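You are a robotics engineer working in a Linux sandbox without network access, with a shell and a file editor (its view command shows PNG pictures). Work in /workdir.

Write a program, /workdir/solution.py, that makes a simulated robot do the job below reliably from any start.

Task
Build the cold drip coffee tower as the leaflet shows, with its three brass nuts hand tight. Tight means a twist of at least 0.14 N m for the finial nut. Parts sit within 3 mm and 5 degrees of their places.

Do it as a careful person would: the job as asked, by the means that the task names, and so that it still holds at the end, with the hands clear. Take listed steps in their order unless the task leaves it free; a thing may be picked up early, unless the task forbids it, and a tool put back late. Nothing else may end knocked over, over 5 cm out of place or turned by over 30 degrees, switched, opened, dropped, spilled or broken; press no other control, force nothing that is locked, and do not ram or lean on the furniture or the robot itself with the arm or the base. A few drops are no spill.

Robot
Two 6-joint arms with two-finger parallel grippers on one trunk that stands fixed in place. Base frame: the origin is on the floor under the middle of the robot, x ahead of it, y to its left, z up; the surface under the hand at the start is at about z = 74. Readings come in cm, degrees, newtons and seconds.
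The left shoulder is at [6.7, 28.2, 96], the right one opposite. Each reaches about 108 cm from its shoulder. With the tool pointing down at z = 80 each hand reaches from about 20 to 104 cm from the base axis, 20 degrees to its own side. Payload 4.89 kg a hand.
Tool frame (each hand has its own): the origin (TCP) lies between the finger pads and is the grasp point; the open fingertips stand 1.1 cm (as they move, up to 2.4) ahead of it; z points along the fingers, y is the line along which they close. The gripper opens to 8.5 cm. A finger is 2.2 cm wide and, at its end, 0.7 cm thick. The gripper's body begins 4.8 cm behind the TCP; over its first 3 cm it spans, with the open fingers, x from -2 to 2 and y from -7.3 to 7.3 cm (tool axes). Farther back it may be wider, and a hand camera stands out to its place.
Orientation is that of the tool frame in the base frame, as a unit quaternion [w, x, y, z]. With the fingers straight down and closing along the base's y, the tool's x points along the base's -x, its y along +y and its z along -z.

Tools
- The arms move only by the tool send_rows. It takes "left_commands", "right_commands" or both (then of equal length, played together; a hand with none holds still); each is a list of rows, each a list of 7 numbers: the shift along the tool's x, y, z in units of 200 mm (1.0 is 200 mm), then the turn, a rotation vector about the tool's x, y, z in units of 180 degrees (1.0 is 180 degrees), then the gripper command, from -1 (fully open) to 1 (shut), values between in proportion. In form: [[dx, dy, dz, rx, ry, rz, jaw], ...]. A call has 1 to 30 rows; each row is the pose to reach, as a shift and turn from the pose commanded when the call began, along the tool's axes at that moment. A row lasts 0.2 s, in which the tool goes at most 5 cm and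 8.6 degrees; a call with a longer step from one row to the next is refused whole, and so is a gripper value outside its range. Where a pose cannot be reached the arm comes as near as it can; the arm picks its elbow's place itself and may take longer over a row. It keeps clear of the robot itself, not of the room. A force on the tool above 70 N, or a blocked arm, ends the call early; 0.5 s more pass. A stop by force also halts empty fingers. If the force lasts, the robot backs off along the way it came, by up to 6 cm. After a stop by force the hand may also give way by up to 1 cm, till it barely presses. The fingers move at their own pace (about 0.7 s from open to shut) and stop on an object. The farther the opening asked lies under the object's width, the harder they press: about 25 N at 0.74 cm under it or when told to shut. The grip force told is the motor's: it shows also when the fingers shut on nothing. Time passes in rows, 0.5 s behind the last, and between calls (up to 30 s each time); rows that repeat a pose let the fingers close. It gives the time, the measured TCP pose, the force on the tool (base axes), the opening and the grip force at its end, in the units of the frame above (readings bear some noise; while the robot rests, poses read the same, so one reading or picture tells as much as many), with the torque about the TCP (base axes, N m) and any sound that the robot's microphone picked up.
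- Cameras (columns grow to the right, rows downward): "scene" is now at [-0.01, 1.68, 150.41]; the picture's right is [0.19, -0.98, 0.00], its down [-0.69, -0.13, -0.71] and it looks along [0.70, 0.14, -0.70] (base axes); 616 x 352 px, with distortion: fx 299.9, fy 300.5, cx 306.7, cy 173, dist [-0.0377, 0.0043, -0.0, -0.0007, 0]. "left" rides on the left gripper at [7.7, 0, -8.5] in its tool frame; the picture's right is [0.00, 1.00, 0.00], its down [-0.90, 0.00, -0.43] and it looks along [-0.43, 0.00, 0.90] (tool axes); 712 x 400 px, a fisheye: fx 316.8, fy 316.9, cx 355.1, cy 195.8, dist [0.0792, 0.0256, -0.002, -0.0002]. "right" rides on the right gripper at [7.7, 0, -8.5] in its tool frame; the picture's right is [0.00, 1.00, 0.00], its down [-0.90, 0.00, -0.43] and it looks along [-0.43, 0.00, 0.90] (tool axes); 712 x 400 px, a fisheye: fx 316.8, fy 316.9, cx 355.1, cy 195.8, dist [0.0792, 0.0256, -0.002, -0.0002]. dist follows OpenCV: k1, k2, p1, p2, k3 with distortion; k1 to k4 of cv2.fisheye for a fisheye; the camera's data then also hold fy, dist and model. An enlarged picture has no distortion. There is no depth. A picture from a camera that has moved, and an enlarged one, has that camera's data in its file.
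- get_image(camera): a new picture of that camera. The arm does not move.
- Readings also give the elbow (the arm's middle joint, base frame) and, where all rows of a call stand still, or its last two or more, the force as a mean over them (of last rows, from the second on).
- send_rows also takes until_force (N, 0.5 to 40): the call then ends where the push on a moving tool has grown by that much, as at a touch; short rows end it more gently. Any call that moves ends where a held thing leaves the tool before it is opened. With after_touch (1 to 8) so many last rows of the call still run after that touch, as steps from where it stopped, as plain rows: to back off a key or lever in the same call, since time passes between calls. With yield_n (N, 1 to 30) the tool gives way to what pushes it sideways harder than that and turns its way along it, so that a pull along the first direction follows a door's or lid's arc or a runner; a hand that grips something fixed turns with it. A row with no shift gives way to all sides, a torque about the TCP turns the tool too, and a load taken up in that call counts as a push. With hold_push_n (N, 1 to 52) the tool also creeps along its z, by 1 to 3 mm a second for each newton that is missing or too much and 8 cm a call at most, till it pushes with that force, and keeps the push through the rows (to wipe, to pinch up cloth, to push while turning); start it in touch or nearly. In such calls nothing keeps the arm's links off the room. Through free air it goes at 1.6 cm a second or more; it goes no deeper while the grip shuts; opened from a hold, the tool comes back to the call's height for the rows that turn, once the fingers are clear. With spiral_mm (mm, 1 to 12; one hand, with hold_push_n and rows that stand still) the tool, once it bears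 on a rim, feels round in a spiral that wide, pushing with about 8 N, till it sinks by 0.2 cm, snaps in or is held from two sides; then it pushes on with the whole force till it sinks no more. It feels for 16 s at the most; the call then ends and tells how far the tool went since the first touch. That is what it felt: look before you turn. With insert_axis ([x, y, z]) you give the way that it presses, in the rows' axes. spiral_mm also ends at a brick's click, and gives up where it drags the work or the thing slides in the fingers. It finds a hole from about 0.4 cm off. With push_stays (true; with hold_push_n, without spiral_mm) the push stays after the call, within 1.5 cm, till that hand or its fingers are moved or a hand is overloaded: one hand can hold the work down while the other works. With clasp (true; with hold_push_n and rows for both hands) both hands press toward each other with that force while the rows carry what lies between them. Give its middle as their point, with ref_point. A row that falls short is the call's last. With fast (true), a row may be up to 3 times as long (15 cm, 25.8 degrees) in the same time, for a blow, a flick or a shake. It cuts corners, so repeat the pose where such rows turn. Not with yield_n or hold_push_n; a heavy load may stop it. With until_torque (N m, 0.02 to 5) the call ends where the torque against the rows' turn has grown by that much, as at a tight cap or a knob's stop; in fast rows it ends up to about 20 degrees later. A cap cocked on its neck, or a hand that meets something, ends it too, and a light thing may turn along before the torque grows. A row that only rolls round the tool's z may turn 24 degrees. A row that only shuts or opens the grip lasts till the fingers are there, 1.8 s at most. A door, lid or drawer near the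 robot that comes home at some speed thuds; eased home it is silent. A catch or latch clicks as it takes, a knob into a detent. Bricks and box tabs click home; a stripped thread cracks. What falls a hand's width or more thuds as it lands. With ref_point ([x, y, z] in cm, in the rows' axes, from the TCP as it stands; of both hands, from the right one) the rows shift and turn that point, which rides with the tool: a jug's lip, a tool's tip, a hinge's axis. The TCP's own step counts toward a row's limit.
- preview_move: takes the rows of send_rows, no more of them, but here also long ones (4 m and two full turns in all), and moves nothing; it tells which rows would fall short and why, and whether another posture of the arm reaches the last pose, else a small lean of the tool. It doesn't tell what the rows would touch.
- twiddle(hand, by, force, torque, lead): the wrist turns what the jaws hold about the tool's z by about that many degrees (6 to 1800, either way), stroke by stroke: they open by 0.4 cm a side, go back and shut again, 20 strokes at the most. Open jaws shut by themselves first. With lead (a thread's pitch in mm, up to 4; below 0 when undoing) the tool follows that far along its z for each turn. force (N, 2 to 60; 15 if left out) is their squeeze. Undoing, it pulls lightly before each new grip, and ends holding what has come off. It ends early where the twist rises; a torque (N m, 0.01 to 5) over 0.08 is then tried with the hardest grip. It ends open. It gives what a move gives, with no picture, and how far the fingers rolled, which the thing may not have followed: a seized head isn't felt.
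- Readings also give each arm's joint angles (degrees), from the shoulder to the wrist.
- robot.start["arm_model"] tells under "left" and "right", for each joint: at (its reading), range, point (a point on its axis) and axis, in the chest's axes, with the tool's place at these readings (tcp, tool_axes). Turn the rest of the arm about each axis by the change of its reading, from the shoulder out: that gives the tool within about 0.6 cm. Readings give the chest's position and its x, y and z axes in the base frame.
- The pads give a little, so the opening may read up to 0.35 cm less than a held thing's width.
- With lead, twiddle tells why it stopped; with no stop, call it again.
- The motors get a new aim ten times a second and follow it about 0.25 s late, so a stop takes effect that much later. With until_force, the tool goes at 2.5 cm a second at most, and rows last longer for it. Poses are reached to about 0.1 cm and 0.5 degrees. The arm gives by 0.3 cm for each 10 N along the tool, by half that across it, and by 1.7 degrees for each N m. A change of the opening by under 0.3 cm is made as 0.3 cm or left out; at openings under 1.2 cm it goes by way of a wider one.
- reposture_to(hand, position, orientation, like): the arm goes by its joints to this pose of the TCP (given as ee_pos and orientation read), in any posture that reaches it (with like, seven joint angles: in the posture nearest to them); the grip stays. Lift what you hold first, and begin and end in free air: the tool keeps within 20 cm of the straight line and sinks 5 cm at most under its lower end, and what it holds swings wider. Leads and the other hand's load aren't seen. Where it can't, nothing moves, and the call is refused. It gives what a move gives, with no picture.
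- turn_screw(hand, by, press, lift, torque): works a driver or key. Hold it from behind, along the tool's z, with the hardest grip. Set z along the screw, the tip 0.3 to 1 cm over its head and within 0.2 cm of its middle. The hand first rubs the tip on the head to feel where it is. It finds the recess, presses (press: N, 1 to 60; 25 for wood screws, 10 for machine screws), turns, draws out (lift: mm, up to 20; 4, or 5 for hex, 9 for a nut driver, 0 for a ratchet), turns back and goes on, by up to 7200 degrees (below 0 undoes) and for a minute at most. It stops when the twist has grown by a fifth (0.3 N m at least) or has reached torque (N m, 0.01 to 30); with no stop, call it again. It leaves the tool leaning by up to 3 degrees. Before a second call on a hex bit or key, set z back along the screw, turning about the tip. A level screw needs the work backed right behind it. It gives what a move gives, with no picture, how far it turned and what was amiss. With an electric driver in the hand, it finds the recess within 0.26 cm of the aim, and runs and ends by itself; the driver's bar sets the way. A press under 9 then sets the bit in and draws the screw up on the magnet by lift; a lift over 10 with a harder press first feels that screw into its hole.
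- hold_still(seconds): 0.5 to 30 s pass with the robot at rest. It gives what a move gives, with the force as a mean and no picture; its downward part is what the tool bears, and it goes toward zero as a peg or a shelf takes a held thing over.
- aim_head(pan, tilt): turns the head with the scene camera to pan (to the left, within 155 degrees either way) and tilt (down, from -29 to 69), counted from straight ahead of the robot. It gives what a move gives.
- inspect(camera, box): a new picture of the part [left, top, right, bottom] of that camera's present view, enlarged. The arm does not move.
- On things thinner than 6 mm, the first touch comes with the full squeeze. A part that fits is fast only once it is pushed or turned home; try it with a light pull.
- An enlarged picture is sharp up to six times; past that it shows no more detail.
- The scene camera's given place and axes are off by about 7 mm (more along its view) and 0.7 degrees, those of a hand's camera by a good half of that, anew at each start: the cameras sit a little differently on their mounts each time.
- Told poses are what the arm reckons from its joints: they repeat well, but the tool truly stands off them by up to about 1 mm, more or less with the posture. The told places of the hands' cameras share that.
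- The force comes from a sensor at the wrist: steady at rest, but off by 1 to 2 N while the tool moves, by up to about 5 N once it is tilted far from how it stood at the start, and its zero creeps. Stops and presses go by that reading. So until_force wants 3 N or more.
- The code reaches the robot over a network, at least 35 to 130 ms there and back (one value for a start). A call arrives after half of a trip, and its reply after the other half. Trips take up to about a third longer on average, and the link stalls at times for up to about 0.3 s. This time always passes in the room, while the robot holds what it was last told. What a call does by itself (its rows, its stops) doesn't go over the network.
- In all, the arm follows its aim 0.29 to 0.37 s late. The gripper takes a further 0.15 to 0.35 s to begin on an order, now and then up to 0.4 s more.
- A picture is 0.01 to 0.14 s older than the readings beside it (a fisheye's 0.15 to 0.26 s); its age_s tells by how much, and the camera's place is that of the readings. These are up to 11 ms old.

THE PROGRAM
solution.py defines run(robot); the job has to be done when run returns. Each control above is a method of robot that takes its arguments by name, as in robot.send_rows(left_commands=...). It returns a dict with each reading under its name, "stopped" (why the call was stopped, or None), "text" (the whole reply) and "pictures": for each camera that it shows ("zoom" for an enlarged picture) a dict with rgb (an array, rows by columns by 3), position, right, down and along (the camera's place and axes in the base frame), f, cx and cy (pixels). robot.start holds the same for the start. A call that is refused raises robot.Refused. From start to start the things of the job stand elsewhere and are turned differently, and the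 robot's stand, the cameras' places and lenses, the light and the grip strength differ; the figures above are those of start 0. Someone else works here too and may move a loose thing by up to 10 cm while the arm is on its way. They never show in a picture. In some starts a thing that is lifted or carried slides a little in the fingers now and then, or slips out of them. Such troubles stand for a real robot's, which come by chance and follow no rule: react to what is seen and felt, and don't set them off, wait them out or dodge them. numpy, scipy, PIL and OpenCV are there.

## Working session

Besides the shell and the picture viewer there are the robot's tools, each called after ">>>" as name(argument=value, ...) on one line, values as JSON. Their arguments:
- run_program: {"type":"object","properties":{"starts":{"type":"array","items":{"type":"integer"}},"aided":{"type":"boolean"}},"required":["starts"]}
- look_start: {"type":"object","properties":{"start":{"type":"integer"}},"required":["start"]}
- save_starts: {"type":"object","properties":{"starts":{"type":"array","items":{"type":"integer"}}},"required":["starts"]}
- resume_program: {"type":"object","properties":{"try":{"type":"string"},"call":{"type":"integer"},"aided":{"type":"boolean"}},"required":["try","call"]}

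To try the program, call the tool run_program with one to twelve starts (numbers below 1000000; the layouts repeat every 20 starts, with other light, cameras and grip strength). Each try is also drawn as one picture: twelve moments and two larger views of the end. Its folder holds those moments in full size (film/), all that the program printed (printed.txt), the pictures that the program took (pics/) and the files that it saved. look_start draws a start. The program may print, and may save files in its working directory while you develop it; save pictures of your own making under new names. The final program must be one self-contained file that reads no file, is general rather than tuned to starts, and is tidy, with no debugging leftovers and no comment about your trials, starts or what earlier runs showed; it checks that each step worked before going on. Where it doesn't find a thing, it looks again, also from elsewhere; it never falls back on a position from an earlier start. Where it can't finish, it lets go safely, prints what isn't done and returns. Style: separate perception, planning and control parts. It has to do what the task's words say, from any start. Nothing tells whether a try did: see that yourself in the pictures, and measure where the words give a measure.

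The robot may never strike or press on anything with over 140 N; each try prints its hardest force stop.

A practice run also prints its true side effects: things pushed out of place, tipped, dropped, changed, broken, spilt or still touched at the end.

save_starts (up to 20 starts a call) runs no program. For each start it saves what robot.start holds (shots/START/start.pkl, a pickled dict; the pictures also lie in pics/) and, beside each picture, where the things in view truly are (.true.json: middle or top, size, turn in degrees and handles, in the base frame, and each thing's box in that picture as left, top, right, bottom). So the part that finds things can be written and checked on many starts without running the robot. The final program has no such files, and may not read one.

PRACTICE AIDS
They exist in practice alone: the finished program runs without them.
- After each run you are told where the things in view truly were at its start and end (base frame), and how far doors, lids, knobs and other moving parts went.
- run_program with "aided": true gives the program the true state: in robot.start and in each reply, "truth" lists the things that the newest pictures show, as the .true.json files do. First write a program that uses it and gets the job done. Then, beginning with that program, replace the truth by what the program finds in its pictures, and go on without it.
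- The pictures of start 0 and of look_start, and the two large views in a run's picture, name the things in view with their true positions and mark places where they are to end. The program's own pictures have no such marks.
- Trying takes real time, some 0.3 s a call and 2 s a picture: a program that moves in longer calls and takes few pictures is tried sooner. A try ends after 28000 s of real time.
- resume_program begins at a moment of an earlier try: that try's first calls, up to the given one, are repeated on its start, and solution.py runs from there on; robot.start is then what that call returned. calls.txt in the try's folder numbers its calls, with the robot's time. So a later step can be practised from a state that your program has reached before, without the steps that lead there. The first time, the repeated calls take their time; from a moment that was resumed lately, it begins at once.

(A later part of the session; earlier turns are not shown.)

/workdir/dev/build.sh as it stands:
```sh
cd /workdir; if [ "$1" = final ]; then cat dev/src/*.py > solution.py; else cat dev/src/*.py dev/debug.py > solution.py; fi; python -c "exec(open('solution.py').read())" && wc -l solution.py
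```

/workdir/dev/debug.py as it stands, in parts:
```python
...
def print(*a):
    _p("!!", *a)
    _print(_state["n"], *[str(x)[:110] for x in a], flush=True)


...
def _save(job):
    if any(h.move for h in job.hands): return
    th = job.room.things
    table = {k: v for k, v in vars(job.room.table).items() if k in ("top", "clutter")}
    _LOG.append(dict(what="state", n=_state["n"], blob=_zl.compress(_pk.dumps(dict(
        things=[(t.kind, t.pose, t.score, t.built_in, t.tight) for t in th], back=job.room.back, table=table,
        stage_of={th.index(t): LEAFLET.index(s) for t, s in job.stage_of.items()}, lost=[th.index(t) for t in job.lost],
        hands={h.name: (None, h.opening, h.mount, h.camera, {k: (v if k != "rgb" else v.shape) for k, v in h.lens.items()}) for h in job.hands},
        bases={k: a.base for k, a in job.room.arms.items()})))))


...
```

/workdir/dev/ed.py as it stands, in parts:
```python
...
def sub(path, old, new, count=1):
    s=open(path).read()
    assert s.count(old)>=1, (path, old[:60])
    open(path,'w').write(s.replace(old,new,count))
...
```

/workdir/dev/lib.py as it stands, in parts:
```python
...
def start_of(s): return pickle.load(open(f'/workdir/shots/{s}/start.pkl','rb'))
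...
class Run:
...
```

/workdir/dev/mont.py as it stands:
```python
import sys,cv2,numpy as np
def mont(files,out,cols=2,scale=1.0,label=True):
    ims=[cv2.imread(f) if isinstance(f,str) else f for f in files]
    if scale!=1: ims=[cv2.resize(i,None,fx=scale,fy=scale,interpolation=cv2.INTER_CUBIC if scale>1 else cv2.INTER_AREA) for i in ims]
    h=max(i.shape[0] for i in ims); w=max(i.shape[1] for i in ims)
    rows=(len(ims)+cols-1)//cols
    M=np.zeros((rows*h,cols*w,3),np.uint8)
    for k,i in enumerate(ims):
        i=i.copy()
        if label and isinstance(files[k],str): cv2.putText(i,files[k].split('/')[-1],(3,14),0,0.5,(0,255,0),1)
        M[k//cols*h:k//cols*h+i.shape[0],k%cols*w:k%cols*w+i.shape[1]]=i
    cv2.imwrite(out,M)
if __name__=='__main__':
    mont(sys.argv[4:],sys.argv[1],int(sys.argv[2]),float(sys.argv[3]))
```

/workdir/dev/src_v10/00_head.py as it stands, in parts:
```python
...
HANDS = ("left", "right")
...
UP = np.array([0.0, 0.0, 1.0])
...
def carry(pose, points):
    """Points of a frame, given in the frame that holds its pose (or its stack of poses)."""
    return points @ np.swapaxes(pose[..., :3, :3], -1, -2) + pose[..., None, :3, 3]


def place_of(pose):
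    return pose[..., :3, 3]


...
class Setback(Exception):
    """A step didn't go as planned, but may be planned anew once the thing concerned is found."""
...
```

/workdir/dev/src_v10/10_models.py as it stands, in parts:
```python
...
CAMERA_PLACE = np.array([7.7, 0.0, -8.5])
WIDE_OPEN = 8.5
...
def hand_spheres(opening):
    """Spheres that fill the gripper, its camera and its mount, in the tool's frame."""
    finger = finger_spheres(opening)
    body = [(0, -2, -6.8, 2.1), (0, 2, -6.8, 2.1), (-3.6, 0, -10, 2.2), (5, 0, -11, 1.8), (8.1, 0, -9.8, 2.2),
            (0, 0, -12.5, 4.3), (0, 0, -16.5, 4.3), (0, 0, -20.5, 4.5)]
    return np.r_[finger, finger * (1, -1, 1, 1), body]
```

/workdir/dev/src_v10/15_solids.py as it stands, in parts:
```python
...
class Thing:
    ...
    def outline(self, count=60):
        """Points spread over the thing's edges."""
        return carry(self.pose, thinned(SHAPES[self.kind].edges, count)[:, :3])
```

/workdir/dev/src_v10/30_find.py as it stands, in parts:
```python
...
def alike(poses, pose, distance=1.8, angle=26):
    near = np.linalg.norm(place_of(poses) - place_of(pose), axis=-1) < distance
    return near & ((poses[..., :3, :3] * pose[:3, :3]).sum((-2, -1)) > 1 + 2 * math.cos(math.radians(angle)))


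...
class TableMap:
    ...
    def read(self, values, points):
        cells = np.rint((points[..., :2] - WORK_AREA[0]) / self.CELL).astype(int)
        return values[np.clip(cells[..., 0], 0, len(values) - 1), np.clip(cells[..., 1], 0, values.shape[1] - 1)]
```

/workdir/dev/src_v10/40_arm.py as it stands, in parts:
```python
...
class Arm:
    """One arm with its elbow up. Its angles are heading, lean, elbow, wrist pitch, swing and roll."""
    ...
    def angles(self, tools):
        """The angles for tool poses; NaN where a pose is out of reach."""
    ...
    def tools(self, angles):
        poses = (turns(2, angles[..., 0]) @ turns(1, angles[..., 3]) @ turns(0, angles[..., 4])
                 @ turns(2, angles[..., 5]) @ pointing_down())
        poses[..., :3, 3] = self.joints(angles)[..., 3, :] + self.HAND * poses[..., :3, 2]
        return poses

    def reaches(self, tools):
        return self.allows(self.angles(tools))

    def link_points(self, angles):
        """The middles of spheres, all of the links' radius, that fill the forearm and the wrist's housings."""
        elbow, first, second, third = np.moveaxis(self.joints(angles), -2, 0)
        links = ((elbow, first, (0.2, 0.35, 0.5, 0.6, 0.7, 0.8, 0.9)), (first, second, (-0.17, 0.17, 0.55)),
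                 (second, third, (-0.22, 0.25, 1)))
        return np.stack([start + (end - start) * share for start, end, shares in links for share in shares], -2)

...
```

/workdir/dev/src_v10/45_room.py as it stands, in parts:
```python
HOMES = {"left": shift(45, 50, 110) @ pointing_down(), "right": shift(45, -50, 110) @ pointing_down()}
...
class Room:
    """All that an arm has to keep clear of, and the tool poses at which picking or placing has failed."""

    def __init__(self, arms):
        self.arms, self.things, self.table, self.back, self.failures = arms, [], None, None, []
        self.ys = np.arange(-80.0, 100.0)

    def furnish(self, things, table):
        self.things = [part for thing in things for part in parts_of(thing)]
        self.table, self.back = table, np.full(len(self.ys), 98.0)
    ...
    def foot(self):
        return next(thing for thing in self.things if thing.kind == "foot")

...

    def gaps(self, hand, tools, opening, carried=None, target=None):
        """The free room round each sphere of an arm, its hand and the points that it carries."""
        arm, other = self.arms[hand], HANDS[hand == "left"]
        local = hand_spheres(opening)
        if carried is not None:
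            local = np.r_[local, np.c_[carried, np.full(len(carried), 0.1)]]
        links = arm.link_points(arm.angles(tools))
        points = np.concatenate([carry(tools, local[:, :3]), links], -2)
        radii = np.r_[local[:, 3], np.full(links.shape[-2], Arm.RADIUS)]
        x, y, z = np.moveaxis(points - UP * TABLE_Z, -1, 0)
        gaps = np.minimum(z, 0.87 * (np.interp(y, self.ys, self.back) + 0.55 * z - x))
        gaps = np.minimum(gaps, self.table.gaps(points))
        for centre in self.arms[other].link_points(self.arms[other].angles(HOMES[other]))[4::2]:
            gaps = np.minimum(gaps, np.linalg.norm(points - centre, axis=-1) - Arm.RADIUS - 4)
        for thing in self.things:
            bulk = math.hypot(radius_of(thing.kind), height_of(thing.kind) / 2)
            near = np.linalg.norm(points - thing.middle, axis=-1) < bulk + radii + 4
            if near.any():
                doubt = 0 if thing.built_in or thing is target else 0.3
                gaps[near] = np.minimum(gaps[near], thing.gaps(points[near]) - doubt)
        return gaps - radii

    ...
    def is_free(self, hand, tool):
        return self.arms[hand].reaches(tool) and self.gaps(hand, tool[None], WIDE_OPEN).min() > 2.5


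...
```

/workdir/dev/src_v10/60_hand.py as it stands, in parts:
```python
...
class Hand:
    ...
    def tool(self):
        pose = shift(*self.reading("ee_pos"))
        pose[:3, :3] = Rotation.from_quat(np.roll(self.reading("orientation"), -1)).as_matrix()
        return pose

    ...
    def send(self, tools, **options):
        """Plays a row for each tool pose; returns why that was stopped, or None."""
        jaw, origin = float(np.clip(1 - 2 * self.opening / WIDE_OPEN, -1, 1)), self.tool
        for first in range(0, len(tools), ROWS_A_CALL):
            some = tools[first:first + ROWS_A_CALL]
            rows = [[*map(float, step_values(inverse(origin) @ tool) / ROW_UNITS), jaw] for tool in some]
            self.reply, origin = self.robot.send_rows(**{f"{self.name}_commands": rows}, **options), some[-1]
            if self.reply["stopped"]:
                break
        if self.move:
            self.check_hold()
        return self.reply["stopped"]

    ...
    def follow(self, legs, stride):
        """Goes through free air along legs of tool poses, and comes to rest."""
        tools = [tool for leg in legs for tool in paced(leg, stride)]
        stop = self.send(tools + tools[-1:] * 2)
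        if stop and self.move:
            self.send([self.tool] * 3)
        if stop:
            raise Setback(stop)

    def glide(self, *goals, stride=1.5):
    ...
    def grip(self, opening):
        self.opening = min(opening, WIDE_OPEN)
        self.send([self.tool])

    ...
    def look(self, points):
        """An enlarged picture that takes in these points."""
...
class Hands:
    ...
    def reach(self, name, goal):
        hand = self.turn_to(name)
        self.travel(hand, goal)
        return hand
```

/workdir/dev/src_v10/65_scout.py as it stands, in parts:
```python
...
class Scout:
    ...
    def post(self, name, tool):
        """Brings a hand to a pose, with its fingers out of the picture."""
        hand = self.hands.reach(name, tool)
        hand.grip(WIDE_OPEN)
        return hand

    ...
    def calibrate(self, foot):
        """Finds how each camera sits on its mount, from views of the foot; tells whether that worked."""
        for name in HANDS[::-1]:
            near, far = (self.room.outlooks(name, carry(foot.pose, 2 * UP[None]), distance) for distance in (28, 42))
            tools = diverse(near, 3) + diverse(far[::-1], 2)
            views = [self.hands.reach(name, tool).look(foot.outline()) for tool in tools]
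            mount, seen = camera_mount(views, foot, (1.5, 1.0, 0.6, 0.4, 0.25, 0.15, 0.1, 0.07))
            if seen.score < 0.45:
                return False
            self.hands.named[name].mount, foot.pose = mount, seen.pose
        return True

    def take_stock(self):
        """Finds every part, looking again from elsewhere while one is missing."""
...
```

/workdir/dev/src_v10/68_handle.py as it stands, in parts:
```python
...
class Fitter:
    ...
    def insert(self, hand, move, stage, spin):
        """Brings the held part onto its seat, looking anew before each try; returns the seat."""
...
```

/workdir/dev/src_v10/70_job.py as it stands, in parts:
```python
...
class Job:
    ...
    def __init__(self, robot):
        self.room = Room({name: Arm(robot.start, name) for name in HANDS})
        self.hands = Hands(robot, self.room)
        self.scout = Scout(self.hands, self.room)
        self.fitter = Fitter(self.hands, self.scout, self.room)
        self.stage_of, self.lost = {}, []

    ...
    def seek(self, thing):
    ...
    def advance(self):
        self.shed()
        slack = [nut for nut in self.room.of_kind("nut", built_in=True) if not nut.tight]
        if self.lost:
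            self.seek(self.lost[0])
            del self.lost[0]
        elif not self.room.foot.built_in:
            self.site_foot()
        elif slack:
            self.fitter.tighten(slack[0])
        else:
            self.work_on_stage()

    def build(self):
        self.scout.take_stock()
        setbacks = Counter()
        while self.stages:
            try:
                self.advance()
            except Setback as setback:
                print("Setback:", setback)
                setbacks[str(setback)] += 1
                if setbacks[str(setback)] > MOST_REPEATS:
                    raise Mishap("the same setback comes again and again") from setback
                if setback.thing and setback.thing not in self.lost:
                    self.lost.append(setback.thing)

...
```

```bash
cd /workdir; grep -n "robot's body" -B3 -A3 runs/0[2-5]*/debug.txt | cut -c1-260; grep -n "def alike" -A8 dev/src/*.py; grep -n "class Setback" -B2 -A12 dev/src/*.py; cat dev/src/68_handle.py; grep -h "follow#.* miss" runs/04[0-9]*/debug.txt runs/05*/debug.txt | wc -l; grep "follow#.* miss" runs/04[0-9]*/debug.txt runs/05*/debug.txt | grep -v start94 | cut -c1-140 | head -40
```

```text
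runs/042_start67/debug.txt-205-   strayed studded column [365, 369, 373] cpu=140 ['at [ 72.5  -18.87  75.  ] tilt 90 score 0.27', 'at [ 72.54 -18.82  75.35] tilt 97~ score 0.26', 'at [ 72.62 -18.73  75.48] tilt 97~ score 0.25']
runs/042_start67/debug.txt-206-   see#377 studded column at [ 77.11 -22.96  75.  ] moved [0.15 0.22 0.  ] rot [ 0.   -0.    1.11] score 0.58
runs/042_start67/debug.txt-207-[377 t=1088 cpu=142] PARK studded column right pitch 25 from [ 77.11 -22.96  75.  ] to [ 68.8 -17.4  75. ]
runs/042_start67/debug.txt:208:   TEXT 378 right hand out of reach, approached as far as the arm can: row 9 (row 9: the arm would meet the robot's body; short by 0.6 cm and 2.0 degrees)
runs/042_start67/debug.txt-209-   follow#378 miss [ 8.87 -1.33 -2.15 -1.08 -7.63  0.66]
runs/042_start67/debug.txt-210-   see#379 studded column at [ 77.09 -23.02  75.  ] moved [-0.02 -0.06  0.  ] rot [-0.    0.    0.21] score 0.57
runs/042_start67/debug.txt-211-   feel#381 free off [ 0.09 -0.03 -0.02] F [-0.2  2.3  0.2] T [-0.12  0.   -0.24]
dev/src/30_find.py:24:def alike(poses, pose, distance=1.8, angle=26):
dev/src/30_find.py-25-    near = np.linalg.norm(place_of(poses) - place_of(pose), axis=-1) < distance
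dev/src/30_find.py-26-    return near & ((poses[..., :3, :3] * pose[:3, :3]).sum((-2, -1)) > 1 + 2 * math.cos(math.radians(angle)))
dev/src/30_find.py-27-
dev/src/30_find.py-28-
dev/src/30_find.py-29-def usual_rest(kind):
dev/src/30_find.py-30-    """How a kind of thing stands over the table: a shelf lies on a rest."""
dev/src/30_find.py-31-    return shift(z=REST_HEIGHT - 0.3 if kind == "shelf" else 0)
dev/src/30_find.py-32-
dev/src/00_head.py-148-
dev/src/00_head.py-149-
dev/src/00_head.py:150:class Setback(Exception):
dev/src/00_head.py-151-    """A step didn't go as planned, but may be planned anew once the thing concerned is found."""
dev/src/00_head.py-152-
dev/src/00_head.py-153-    def __init__(self, what, thing=None):
dev/src/00_head.py-154-        super().__init__(what)
dev/src/00_head.py-155-        self.thing = thing
dev/src/00_head.py-156-
dev/src/00_head.py-157-


PECKS = np.r_[ring(0.11, 0, 6), ring(0.21, 0, 10)]
NUT_PRESS, NUT_SEATED, NUT_TORQUE = 10.0, 0.1, 0.2
HALF_STROKE, LEAST_RUN, LAST_TURN, MOST_RUN = 130, 1300, 1950, 3600
COLUMN_PLAY, MOST_SKEW = 6.0, 3.8


class Fitter:
    """Carries out moves, and checks each by touch and by sight."""

    def __init__(self, hands, scout, room):
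        self.hands, self.scout, self.room, self.runs = hands, scout, room, Counter()

    def expect(self, view, thing, *withins):
        if not any(self.scout.confirm(view, thing, within) for within in withins):
            raise Setback(f"the {thing.kind} isn't where it should be", thing)

    def take(self, move):
        """Closes the fingers on a thing."""
        hand, thing, grasp, planned = self.hands.turn_to(move.hand), move.thing, move.grasp, move.taking
        hand.opening = min(grasp.gape, WIDE_OPEN)
        self.room.failures.append(planned)
        self.hands.travel(hand, planned @ shift(z=-grasp.back_off))
        self.expect(hand.look(thing.outline()), thing, 1.0)
        if angle_between(planned, move.taking) > 10:
            raise Setback(f"the {thing.kind} lies otherwise than it seemed")
        hand.glide(move.taking @ shift(z=-grasp.back_off))
        hand.feel(move.taking, 0.4)
        there = np.linalg.norm(place_of(move.taking - hand.tool)) < 0.4
        if there:
            hand.grip(grasp.squeeze)
        if not there or not grasp.holds(hand.width):
            self.withdraw(hand, grasp)
            raise Setback(f"the fingers didn't get hold of the {thing.kind}", thing)
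        self.room.failures.pop()
        return hand

    def withdraw(self, hand, grasp):
        """Backs off from a thing; fingers that have shut on nothing stay so, since it may lie right behind one."""
        if hand.width > grasp.squeeze + 0.15:
            hand.grip(grasp.gape)
        hand.glide(hand.tool @ shift(z=-grasp.back_off))

    def lift(self, move):
        hand, thing = self.take(move), move.thing
        if thing.kind == "shelf" and thing.pose[2, 3] > TABLE_Z + 0.4:
            self.room.table.add_clutter(thing, self.room.things)
        hand.move, hand.hold, move.spin, thing.leans = move, inverse(move.grasp.tool), np.eye(4), False
        lifted = shift(z=first_lift(thing.kind)) @ hand.tool
        hand.glide(lifted, way_out(move, lifted), stride=0.8)
        return hand

    def check_grip(self, hand, view):
        """Notes how the held thing really sits in the fingers."""
        seen = in_the_fingers(view, hand.move.thing.kind, inverse(hand.move.grasp.tool))
        if seen.score > GLIMPSED:
            hand.hold = inverse(view.tool) @ seen.pose

    def touch_down(self, hand, seat):
        """Lowers the held thing till it bears; returns how high over its seat that was."""
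        hand.feel(shift(z=-2) @ seat @ inverse(hand.hold), 0.15)
        return (hand.move.thing.pose - seat)[2, 3]

    def lower(self, hand, seat, depth):
        """Brings the held thing just over the rim of its seat, and from there to a touch."""
        goal = seat @ inverse(hand.hold)
        hand.glide(shift(z=depth + 2.0) @ goal)
        if hand.feel(shift(z=depth + 0.6) @ goal, 0.3):
            return (hand.move.thing.pose - seat)[2, 3]
        hand.glide(shift(z=depth + 0.45) @ goal)
        return self.touch_down(hand, seat)

    def peck(self, hand, seat, proud):
        """Lifts a thing that bears on a rim, and lowers it anew toward a seat."""
        hand.glide(shift(z=0.5) @ hand.tool, shift(z=proud + 0.5) @ seat @ inverse(hand.hold), stride=0.5)
        return self.touch_down(hand, seat)

    def let_go(self, hand, grasp, hover):
        hand.move = None
        hand.grip(grasp.width + RELEASE_OPENING)
        hand.glide(shift(z=hover) @ hand.tool, stride=1.0)

    def set_down(self, hand, move):
        """Sets the held thing on the table."""
        thing, hover = move.thing, hover_height(move.thing.kind)
        self.hands.travel(hand, move.over_seat(hover))
        self.check_grip(hand, hand.look(thing.outline()))
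        if self.lower(hand, move.seat, 0) > 1.0:
            self.room.table.add_clutter(Thing(thing.kind, move.seat))
            hand.glide(move.over_seat(hover))
            raise Setback(f"something lies where the {thing.kind} was to stand")
        thing.pose = landing(thing.kind, move.seat)
        self.let_go(hand, move.grasp, hover)
        self.expect(hand.look(thing.outline()), thing, 1.0)

    def park(self, move):
        self.set_down(self.lift(move), move)

    def draw(self, move, leg):
        """Draws the foot along by a peg or a column, and sees how far it came."""
        hand, foot = self.take(move), move.thing
        hand.send([pose @ move.spin @ move.grasp.tool for pose in leg])
        self.room.move_tower(leg[-1])
        self.withdraw(hand, move.grasp)
        view, screens = hand.look(foot.outline()), self.scout.screens_round(foot)
        seen = best_first(standing(view, Thing("foot", pose), 1.2, screens) for pose in leg[::-3])[0]
        self.room.move_tower(seen.pose)
        self.expect(view, foot, 0.3)

    def insert(self, hand, move, stage, spin):
        """Brings the held part onto its seat, looking anew before each try; returns the seat."""
        thing, base, home = move.thing, base_of(self.room, stage), min(0.45, 0.55 * stage.depth)
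        for yaw, pecks in ((0, 6), (0.5, 16), (-0.5, 16)):
            self.hands.travel(hand, move.over_seat(stage.hover))
            view = hand.look(thing.outline() if thing.kind == "shelf" else np.r_[thing.outline(), base.outline()])
            self.check_grip(hand, view)
            if thing.kind != "shelf" and (hand.hold @ move.grasp.tool)[2, 3] > 0.35 * height_of(thing.kind):
                raise Setback(f"the {thing.kind} has slid too far down in the fingers")
            if thing.kind != "shelf":
                self.expect(view, base, 0.3, 1.2)
            seat = seat_of(self.room, stage) @ spin
            proud = self.lower(hand, seat @ turn(z=yaw), stage.depth)
            for offset in PECKS[:pecks]:
                if home < proud < stage.depth + 0.5:
                    proud = self.peck(hand, shift(*offset) @ seat @ turn(z=yaw), proud)
            if -0.9 < proud <= home:
                return seat
            hand.glide(shift(z=stage.hover - proud) @ hand.tool, stride=0.5)
        self.room.failures.append(move.over_seat(0))
        raise Setback(f"the {thing.kind} doesn't go home")

    def check_seated(self, hand, thing):
        """Makes sure by sight that a part has stayed where it was let go."""
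        seat, thing.built_in = thing.pose, thing.kind != "shelf"
        for view in itertools.chain([hand.look(thing.outline())], self.scout.close_ups(thing, 3)):
            thing.pose = seat
            if self.scout.confirm(view, thing, 0.3) and is_seated(thing, seat):
                thing.pose, thing.built_in = shift(z=(seat - thing.pose)[2, 3]) @ level(thing.pose), True
                return
        thing.built_in = False
        raise Setback(f"the {thing.kind} isn't on its seat", thing if thing.pose is seat else None)

    def fit(self, move, stage):
        """Builds a part into the tower."""
        thing, base, spin = move.thing, base_of(self.room, stage), inverse(seat_of(self.room, stage)) @ move.seat
        if thing.kind == "shelf" and apart(thing.pose, base.pose) > 5:
            # A held shelf hides what it is set on, so that is measured first.
            view = self.hands.reach(move.hand, move.over_seat(stage.hover)).look(base.outline())
            self.expect(view, base, 0.3, 1.2)
        hand = self.lift(move)
        thing.pose, self.runs[thing] = self.insert(hand, move, stage, spin), 0
        self.let_go(hand, move.grasp, stage.hover)
        self.check_seated(hand, thing)

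    def wound_back(self, hand, nut, height, wrist=HALF_STROKE):
        """The tool's pose so high over a hold on a nut, with the wrist rolled back so far from its middle."""
        tool = shift(z=height) @ nut.pose @ NUT_GRASP.tool
        return tool @ turn(z=self.room.arms[hand.name].angles(tool)[5] - wrist)

    def see_on_stud(self, nut, views):
        """Whether one of some pictures shows a nut on its stud, as far down as it has been turned."""
        sunk = shift(z=-min(THREAD_PITCH * self.runs[nut] / 360, THREAD_RUN))
        nut.pose = sunk @ nut.pose
        seen = any(self.scout.confirm(view, nut, 0.8) for view in views)
        nut.pose = inverse(sunk) @ nut.pose
        return seen

    def regrip(self, hand, nut, height, wrist=HALF_STROKE):
        """Lets go of a nut on its stud, winds the wrist back, and grips anew."""
        hand.grip(NUT_GRASP.width + RELEASE_OPENING)
        # A press may slide the fingers down to the shelf, which they mustn't drag round.
        back = self.room.arms[hand.name].angles(hand.tool)[5] - wrist
        hand.send(shift(z=0.6) @ hand.tool @ turns(2, np.r_[0, np.linspace(0, back, 15)]))
        hand.feel(self.wound_back(hand, nut, height, wrist), 0.4)
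        hand.grip(NUT_GRASP.squeeze)
        if not NUT_GRASP.holds(hand.width):
            self.withdraw(hand, NUT_GRASP)
            nut.built_in = self.see_on_stud(nut, self.scout.close_ups(nut, 3))
            raise Setback("the fingers missed the nut", None if nut.built_in else nut)

    def stroke(self, hand, nut, play):
        """Turns a nut on, with a press that keeps its column from turning along; tells whether it seated."""
        arm, pace = self.room.arms[hand.name], 10 if self.runs[nut] < LAST_TURN else 6
        first = arm.angles(hand.tool)[5]
        # Unpressed, the column follows the nut: it is taken to the front of its play, and from there back to square.
        hand.roll([7, 14, 14, 14, 14 - play / 2, 14 - play])
        angles = np.arange(ROWS_A_CALL - 4) * pace
        stop = hand.roll([0, 0, 0, *angles], hold_push_n=NUT_PRESS, until_torque=NUT_SEATED)
        self.runs[nut] += max(first - arm.angles(hand.tool)[5], 60)
        return bool(stop)

    def come_over(self, nut):
        """Brings a hand just over a nut on its stud."""
        hand = self.hands.turn_to(tightening_hand(self.room, nut))
        hand.opening = NUT_GRASP.gape
        self.hands.travel(hand, self.wound_back(hand, nut, 4))
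        self.see_on_stud(nut, [hand.look(nut.outline())])
        hand.glide(self.wound_back(hand, nut, 3))
        return hand

    def slacken(self, hand, nut):
        self.regrip(hand, nut, 0.15 - THREAD_RUN, wrist=0)
        hand.roll(np.linspace(0, -HALF_STROKE, 20))
        self.runs[nut] -= HALF_STROKE

    def run_down(self, hand, nut, play):
        """Screws a nut down; it has to come tight after its full run of thread."""
        resists = False
        while not resists and self.runs[nut] < MOST_RUN:
            self.regrip(hand, nut, 0.05)
            if self.stroke(hand, nut, play):
                self.regrip(hand, nut, 0.15 - THREAD_RUN)
                resists = hand.twist(NUT_TORQUE)
        self.let_go(hand, NUT_GRASP, 5)
        if not resists or self.runs[nut] < LEAST_RUN:
            raise Mishap("a nut doesn't run down its thread")

    def tighten(self, nut):
        """Tightens a nut that sits on its stud, and does so anew while its column ends out of square."""
        column, play = column_under(self.room, nut), COLUMN_PLAY
        for again in range(4):
            hand = self.come_over(nut)
            if again:
                self.slacken(hand, nut)
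            self.run_down(hand, nut, play)
            skew = self.scout.skew_of(column)
            if abs(skew) < MOST_SKEW:
                break
            print(f"A studded column stands {abs(skew):.0f} degrees out of square.")
            play = float(np.clip(play - 0.5 * skew, 2, 12))
        nut.pose, nut.tight = shift(z=-THREAD_RUN) @ nut.pose, True
55
runs/040_start55/debug.txt:   follow#107 miss [-0.43 -0.26  0.08  0.38 -0.58 -0.  ]
runs/040_start55/debug.txt:   follow#116 miss [-0.38 -0.4   0.04  0.57 -0.1  -0.41]
runs/040_start59/debug.txt:   follow#108 miss [-0.05  0.29  0.01 -1.01  0.17 -0.19]
runs/040_start59/debug.txt:   follow#135 miss [ 0.04  0.42 -0.08 -0.34  0.3   0.21]
runs/040_start60/debug.txt:   follow#31 miss [ 4.82  0.02  4.81 -0.14  0.11 -0.09]
runs/040_start60/debug.txt:   follow#96 miss [-0.43 -0.34  0.09  0.4  -0.1   0.  ]
runs/040_start61/debug.txt:   follow#75 miss [-0.31 -0.47  0.07  0.4  -0.08  0.05]
runs/040_start61/debug.txt:   follow#84 miss [ 0.42 -0.35 -0.01  0.46  0.46  0.57]
runs/040_start61/debug.txt:   follow#128 miss [-0.41  0.16 -0.07 -0.11  0.34  0.46]
runs/040_start64/debug.txt:   follow#58 miss [ 0.27 -0.54 -0.    0.93  0.16  0.8 ]
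runs/040_start64/debug.txt:   follow#67 miss [ 0.17 -0.43 -0.1   0.85  0.32  0.23]
runs/040_start64/debug.txt:   follow#172 miss [ 0.15 -0.05  0.42 -0.46  0.23  0.11]
runs/040_start66/debug.txt:   follow#83 miss [ 0.13 -0.41  0.12  0.48  0.09  0.51]
runs/040_start66/debug.txt:   follow#92 miss [ 0.09 -0.43  0.19  0.52  0.24 -0.  ]
runs/040_start66/debug.txt:   follow#701 miss [ 0.   -0.08 -0.4   0.34  0.23 -0.11]
runs/042_start67/debug.txt:   follow#378 miss [ 8.87 -1.33 -2.15 -1.08 -7.63  0.66]
runs/042_start69/debug.txt:   follow#634 miss [ -5.89  -4.01   5.92  -8.27  15.03 -27.25]
runs/042_start71/debug.txt:   follow#57 miss [ 0.12 -0.5   0.21  0.94  0.48  0.  ]
runs/042_start72/debug.txt:   follow#84 miss [-0.07 -0.45  0.16  0.52 -0.45 -0.  ]
runs/042_start73/debug.txt:   follow#82 miss [-0.11 -0.47  0.04  0.56 -0.4  -0.  ]
runs/042_start75/debug.txt:   follow#107 miss [ 0.16 -0.5  -0.05  0.49 -0.15  0.29]
runs/042_start75/debug.txt:   follow#125 miss [ 0.22 -0.48 -0.1   0.32  0.33  0.54]
runs/047_start77/debug.txt:   follow#66 miss [-0.02 -0.47 -0.01  0.53  0.22  0.51]
runs/047_start80/debug.txt:   follow#31 miss [ 4.09  0.02  4.21 -0.24  0.29  0.18]
runs/047_start81/debug.txt:   follow#85 miss [ 0.4  -0.3  -0.01  0.01  0.46  0.  ]
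runs/047_start82/debug.txt:   follow#57 miss [-0.25 -0.42  0.    0.57 -0.09 -0.97]
runs/047_start83/debug.txt:   follow#66 miss [ 0.05 -0.37  0.03  0.28  0.76  1.03]
runs/048_start84/debug.txt:   follow#73 miss [ 0.47  0.22  0.03 -0.14  0.76 -0.  ]
runs/048_start84/debug.txt:   follow#91 miss [ 0.42  0.24  0.04 -0.24  0.68 -0.09]
runs/048_start85/debug.txt:   follow#73 miss [-0.06  0.42  0.05 -0.63  0.14 -0.49]
runs/048_start87/debug.txt:   follow#79 miss [-0.41 -0.36  0.04  0.47 -0.21  0.  ]
runs/048_start88/debug.txt:   follow#99 miss [-0.06 -0.43 -0.04  0.71 -0.15  0.51]
runs/048_start88/debug.txt:   follow#108 miss [ 0.07 -0.42  0.01  0.82  0.14  0.62]
runs/048_start89/debug.txt:   follow#123 miss [ 0.11 -0.41 -0.01  0.79  0.38  0.35]
runs/048_start90/debug.txt:   follow#105 miss [ 0.28 -0.4  -0.05  0.37  0.54  0.41]
runs/048_start90/debug.txt:   follow#123 miss [ 0.32 -0.25 -0.01  0.24  1.03  0.54]
runs/048_start90/debug.txt:   follow#150 miss [-0.14 -0.46  0.04  0.58 -0.55 -0.  ]
runs/048_start90/debug.txt:   follow#741 miss [-0.26 -0.18 -0.48  0.23  0.46 -0.11]
runs/048_start91/debug.txt:   follow#57 miss [ 0.11 -0.46  0.15  0.75  0.17  0.  ]
runs/054_start93/debug.txt:   follow#486 miss [ 0.03  0.04 -0.41  0.34  0.11 -0.  ]
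```

```bash
cd /workdir; cat > /tmp/e.py <<'E'
exec(open('/workdir/dev/ed.py').read())
sub('45_room.py','''    def gaps(self, hand, tools, opening, carried=None, target=None):''','''    def waiting(self, hand):
        """The middles of spheres, all of the links' radius, that fill an arm and its hand at home."""
        arm, gripper = self.arms[hand], np.array([-4 * UP, -14 * UP, CAMERA_PLACE])
        return np.r_[arm.link_points(arm.angles(HOMES[hand]))[4::2], carry(HOMES[hand], gripper)]

    def gaps(self, hand, tools, opening, carried=None, target=None):''')
sub('45_room.py','''        arm, other = self.arms[hand], HANDS[hand == "left"]
        local = hand_spheres(opening)
''','''        arm, local = self.arms[hand], hand_spheres(opening)
''')
sub('45_room.py','''        for centre in self.arms[other].link_points(self.arms[other].angles(HOMES[other]))[4::2]:''','''        for centre in self.waiting(HANDS[hand == "left"]):''')
sub('45_room.py','''        return self.arms[hand].reaches(tool) and self.gaps(hand, tool[None], WIDE_OPEN).min() > 2.5''','''        return (self.arms[hand].reaches(tool) and self.gaps(hand, tool[None], WIDE_OPEN).min() > 2.5
                and not any(alike(tool, failure) for failure in self.failures))''')
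sub('45_room.py','''and the tool poses at which picking or placing has failed."""''','''and the tool poses at which a step has failed."""''')
sub('60_hand.py','''            if self.reply["stopped"]:
                break''','''            if self.reply["stopped"] or "out of reach" in self.reply["text"]:
                break''')
sub('60_hand.py','''        if stop:
            raise Setback(stop)
''','''        if stop or np.linalg.norm(place_of(tools[-1] - self.tool)) > 2:
            raise Setback(stop or f"the {self.name} arm falls short")
''')
sub('65_scout.py','''        hand = self.hands.reach(name, tool)
        hand.grip(WIDE_OPEN)
        return hand''','''        self.room.failures.append(tool)
        hand = self.hands.reach(name, tool)
        self.room.failures.pop()
        hand.grip(WIDE_OPEN)
        return hand''')
sub('65_scout.py','''[self.hands.reach(name, tool).look(foot.outline()) for tool in tools]''','''[self.post(name, tool).look(foot.outline()) for tool in tools]''')
sub('70_job.py','''        self.stage_of, self.lost = {}, []''','''        self.stocked, self.stage_of, self.lost = False, {}, []''')
sub('70_job.py','''        if self.lost:
            self.seek(self.lost[0])''','''        if not self.stocked:
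            self.scout.take_stock()
            self.stocked = True
        elif self.lost:
            self.seek(self.lost[0])''')
sub('70_job.py','''        self.scout.take_stock()
        setbacks = Counter()''','''        setbacks = Counter()''')
E
python /tmp/e.py; sed -i 's/    if any(h.move for h in job.hands): return/    if any(h.move for h in job.hands) or not job.stocked: return/' dev/debug.py; cat dev/ed.py; diff -r dev/src dev/src_v10; ls dev; grep -n "^CAMERA_PLACE\|^UP\b" dev/src/*.py; grep -n "def apart" -A4 dev/src/*.py
```

```text
import os
os.chdir('/workdir/dev/src')
def sub(path, old, new, count=1):
    s=open(path).read()
    assert s.count(old)>=1, (path, old[:60])
    open(path,'w').write(s.replace(old,new,count))
def cut(path, start, end, new):
    s=open(path).read()
    i=s.index(start); j=s.index(end,i) if end else len(s)
    open(path,'w').write(s[:i]+new+s[j:])
diff -r dev/src/45_room.py dev/src_v10/45_room.py
9c9
<     """All that an arm has to keep clear of, and the tool poses at which a step has failed."""
---
>     """All that an arm has to keep clear of, and the tool poses at which picking or placing has failed."""
51,55d50
<     def waiting(self, hand):
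<         """The middles of spheres, all of the links' radius, that fill an arm and its hand at home."""
<         arm, gripper = self.arms[hand], np.array([-4 * UP, -14 * UP, CAMERA_PLACE])
<         return np.r_[arm.link_points(arm.angles(HOMES[hand]))[4::2], carry(HOMES[hand], gripper)]
< 
58c53,54
<         arm, local = self.arms[hand], hand_spheres(opening)
---
>         arm, other = self.arms[hand], HANDS[hand == "left"]
>         local = hand_spheres(opening)
67c63
<         for centre in self.waiting(HANDS[hand == "left"]):
---
>         for centre in self.arms[other].link_points(self.arms[other].angles(HOMES[other]))[4::2]:
152,153c148
<         return (self.arms[hand].reaches(tool) and self.gaps(hand, tool[None], WIDE_OPEN).min() > 2.5
<                 and not any(alike(tool, failure) for failure in self.failures))
---
>         return self.arms[hand].reaches(tool) and self.gaps(hand, tool[None], WIDE_OPEN).min() > 2.5
diff -r dev/src/60_hand.py dev/src_v10/60_hand.py
58c58
<             if self.reply["stopped"] or "out of reach" in self.reply["text"]:
---
>             if self.reply["stopped"]:
78,79c78,79
<         if stop or np.linalg.norm(place_of(tools[-1] - self.tool)) > 2:
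<             raise Setback(stop or f"the {self.name} arm falls short")
---
>         if stop:
>             raise Setback(stop)
diff -r dev/src/65_scout.py dev/src_v10/65_scout.py
25d24
<         self.room.failures.append(tool)
27d25
<         self.room.failures.pop()
46c44
<             views = [self.post(name, tool).look(foot.outline()) for tool in tools]
---
>             views = [self.hands.reach(name, tool).look(foot.outline()) for tool in tools]
diff -r dev/src/70_job.py dev/src_v10/70_job.py
18c18
<         self.stocked, self.stage_of, self.lost = False, {}, []
---
>         self.stage_of, self.lost = {}, []
82,85c82
<         if not self.stocked:
<             self.scout.take_stock()
<             self.stocked = True
<         elif self.lost:
---
>         if self.lost:
95a93
>         self.scout.take_stock()
base.py
brief.sh
build.sh
cal1.npy
debug.py
dimfit.py
e1.py
ed.py
evcal.py
evheld.py
fitround.py
lib.py
maps.pkl
mc.py
mcre.py
mcre.sh
meas.py
mistake.py
mkresume.py
mont.py
restock.py
restray.py
show.py
simall.sh
simplan.py
src
src_v1
src_v10
src_v2
src_v3
src_v4a
src_v4b
src_v5
src_v6
src_v7
src_v8
src_v9
stock.pkl
summ.py
survey_mounts.pkl
x_side.py
x_trace.py
dev/src/00_head.py:26:UP = np.array([0.0, 0.0, 1.0])
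dev/src/10_models.py:163:CAMERA_PLACE = np.array([7.7, 0.0, -8.5])
dev/src/00_head.py:110:def apart(a, b):
dev/src/00_head.py-111-    """The level distance between two poses."""
dev/src/00_head.py-112-    return float(np.linalg.norm(a[:2, 3] - b[:2, 3]))
dev/src/00_head.py-113-
dev/src/00_head.py-114-
```

```bash
cd /workdir; cat dev/simall.sh; cat dev/simplan.py | head -60; cat > /tmp/a.py <<'E'
import sys; sys.path.insert(0,'/workdir/dev')
from lib import *
arms={h:Arm(start_of(0),h) for h in HANDS}
def body(h,tool,op=8.5):
    a=arms[h]; l=a.link_points(a.angles(tool)); s=hand_spheres(op)
    return np.r_[np.c_[l,np.full(len(l),Arm.RADIUS)],np.c_[carry(tool,s[:,:3]),s[:,3]]]
room=Room(arms)
for run,sts in ((47,range(76,84)),(48,range(84,92)),(54,range(92,100))):
  for st in sts:
    R=Run(run,st); out=[]
    for n,e in R.meta.items():
        h=e['hand']; o=HANDS[h=='left']
        A=body(h,e['tool']); W=room.waiting(o)
        d=(np.linalg.norm(A[:,None,:3]-W[None],axis=-1)-A[:,None,3]-9.7).min()
        if d<5: out.append((n,h[0],round(float(d),1)))
    print(st,out)
E
python /tmp/a.py
```

```text
export OMP_NUM_THREADS=1 OPENBLAS_NUM_THREADS=1; cd /workdir; (python dev/simplan.py 0 1 2 3 4 5 6 7 8 9 > /tmp/p0.txt 2>&1 & python dev/simplan.py 10 11 12 13 14 15 16 17 18 19 > /tmp/p1.txt 2>&1; wait); cat /tmp/p0.txt /tmp/p1.txt
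exec(open('/workdir/dev/lib.py').read())
S=pickle.load(open('/workdir/dev/stock.pkl','rb')); MP=pickle.load(open('/workdir/dev/maps.pkl','rb'))
def room_of(s):
    st=start_of(s); th=[Thing("full rack" if t[0]=="rack" else t[0],*t[1:]) for t in S[s] if t[0]!='leaflet']; tm=TableMap.__new__(TableMap); vars(tm).update(MP[s])
    room=Room({h:Arm(st,h) for h in HANDS}); room.furnish(th,tm); return room
def do(room,m,hover,log):
    t=m.thing; T=t.pose@m.spin@m.grasp.tool; a=T@shift(z=-m.grasp.back_off); G=m.seat@m.grasp.tool
    if room.route(m.hand,HOMES[m.hand],a,m.grasp.width+1.4) is None: log.append('NOROUTE-IN')
    car=carry(inverse(m.grasp.tool),thinned(SHAPES[t.kind].edges,80)[:,:3])
    if room.imagined([t]).route(m.hand,way_out(m,shift(z=first_lift(t.kind))@T),shift(z=hover)@G,m.grasp.width,car) is None: log.append('NOROUTE-CARRY')
    if t.kind=='shelf' and t.pose[2,3]>74.4: room.table.add_clutter(t)
    t.pose=landing(t.kind,m.seat)
    if room.route(m.hand,shift(z=hover)@G,HOMES[m.hand],m.grasp.width+.9) is None: log.append('NOROUTE-OUT')
def sim(s,jit=0):
    room=room_of(s); foot=room.of_kind('foot')[0]; log=[]; t0=time.time(); p0=place_of(foot.pose)[:2].round()
    try:
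        for it in range(20):
            tow=plan_tow(room,foot)
            if tow is None: break
            if tow.in_the_way:
                m=freeing_move(room,tow.in_the_way[0],keep_off=tow.path)
                do(room,m,hover_height(m.thing.kind),log); log.append('park '+m.thing.kind)
            else:
                h=unit((tow.path[-1]@tow.post-tow.path[0]@tow.post)[:2,3]); m=drawing_move(room,tow.post,tow.leg)
                foot.pose=tow.path[min(10,len(tow.path)-1)]; log.append(f'T{m.hand[0]}{m.grasp.pitch or ""}')
        log.append(f'{p0}->{place_of(foot.pose)[:2].round()}'); foot.built_in=True
        stages=list(LEAFLET)
        for it in range(50):
            if not stages: break
            m,st=next_move(room,stages); do(room,m,st.hover if st else hover_height(m.thing.kind),log)
            if st: m.thing.built_in=True; stages=[x for x in stages if x is not st]
            if st and st.kind=='nut': log.append('t'+tightening_hand(room,m.thing)[0])
            log.append(f'{m.thing.kind[:4] if st else m.thing.kind[:5].upper()}:{m.hand[0]}{m.grasp.pitch or ""}')
    except (Mishap,Setback) as e: log.append('!!!'+str(e))
    print(s,round(time.time()-t0),' '.join(log),flush=True)
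if __name__=='__main__':
    for s in sys.argv[1:]: sim(int(s))
76 [(31, 'r', -0.1)]
77 []
78 []
79 []
80 [(32, 'r', -2.4)]
81 []
82 []
83 []
84 []
85 []
86 []
87 [(31, 'r', -2.2)]
88 []
89 []
90 []
91 [(31, 'r', 0.6)]
92 [(32, 'r', 3.6)]
93 []
94 [(32, 'r', -4.2), (35, 'r', -4.2)]
95 []
96 [(31, 'r', -0.1)]
97 []
98 []
99 []
```

```bash
cd /workdir; cp -r dev/src dev/src_v11; bash dev/build.sh; python -c "import ast;ast.parse(open('solution.py').read())"; awk 'length>120' dev/src/*.py | wc -l
```

```text
2780 solution.py
0
```

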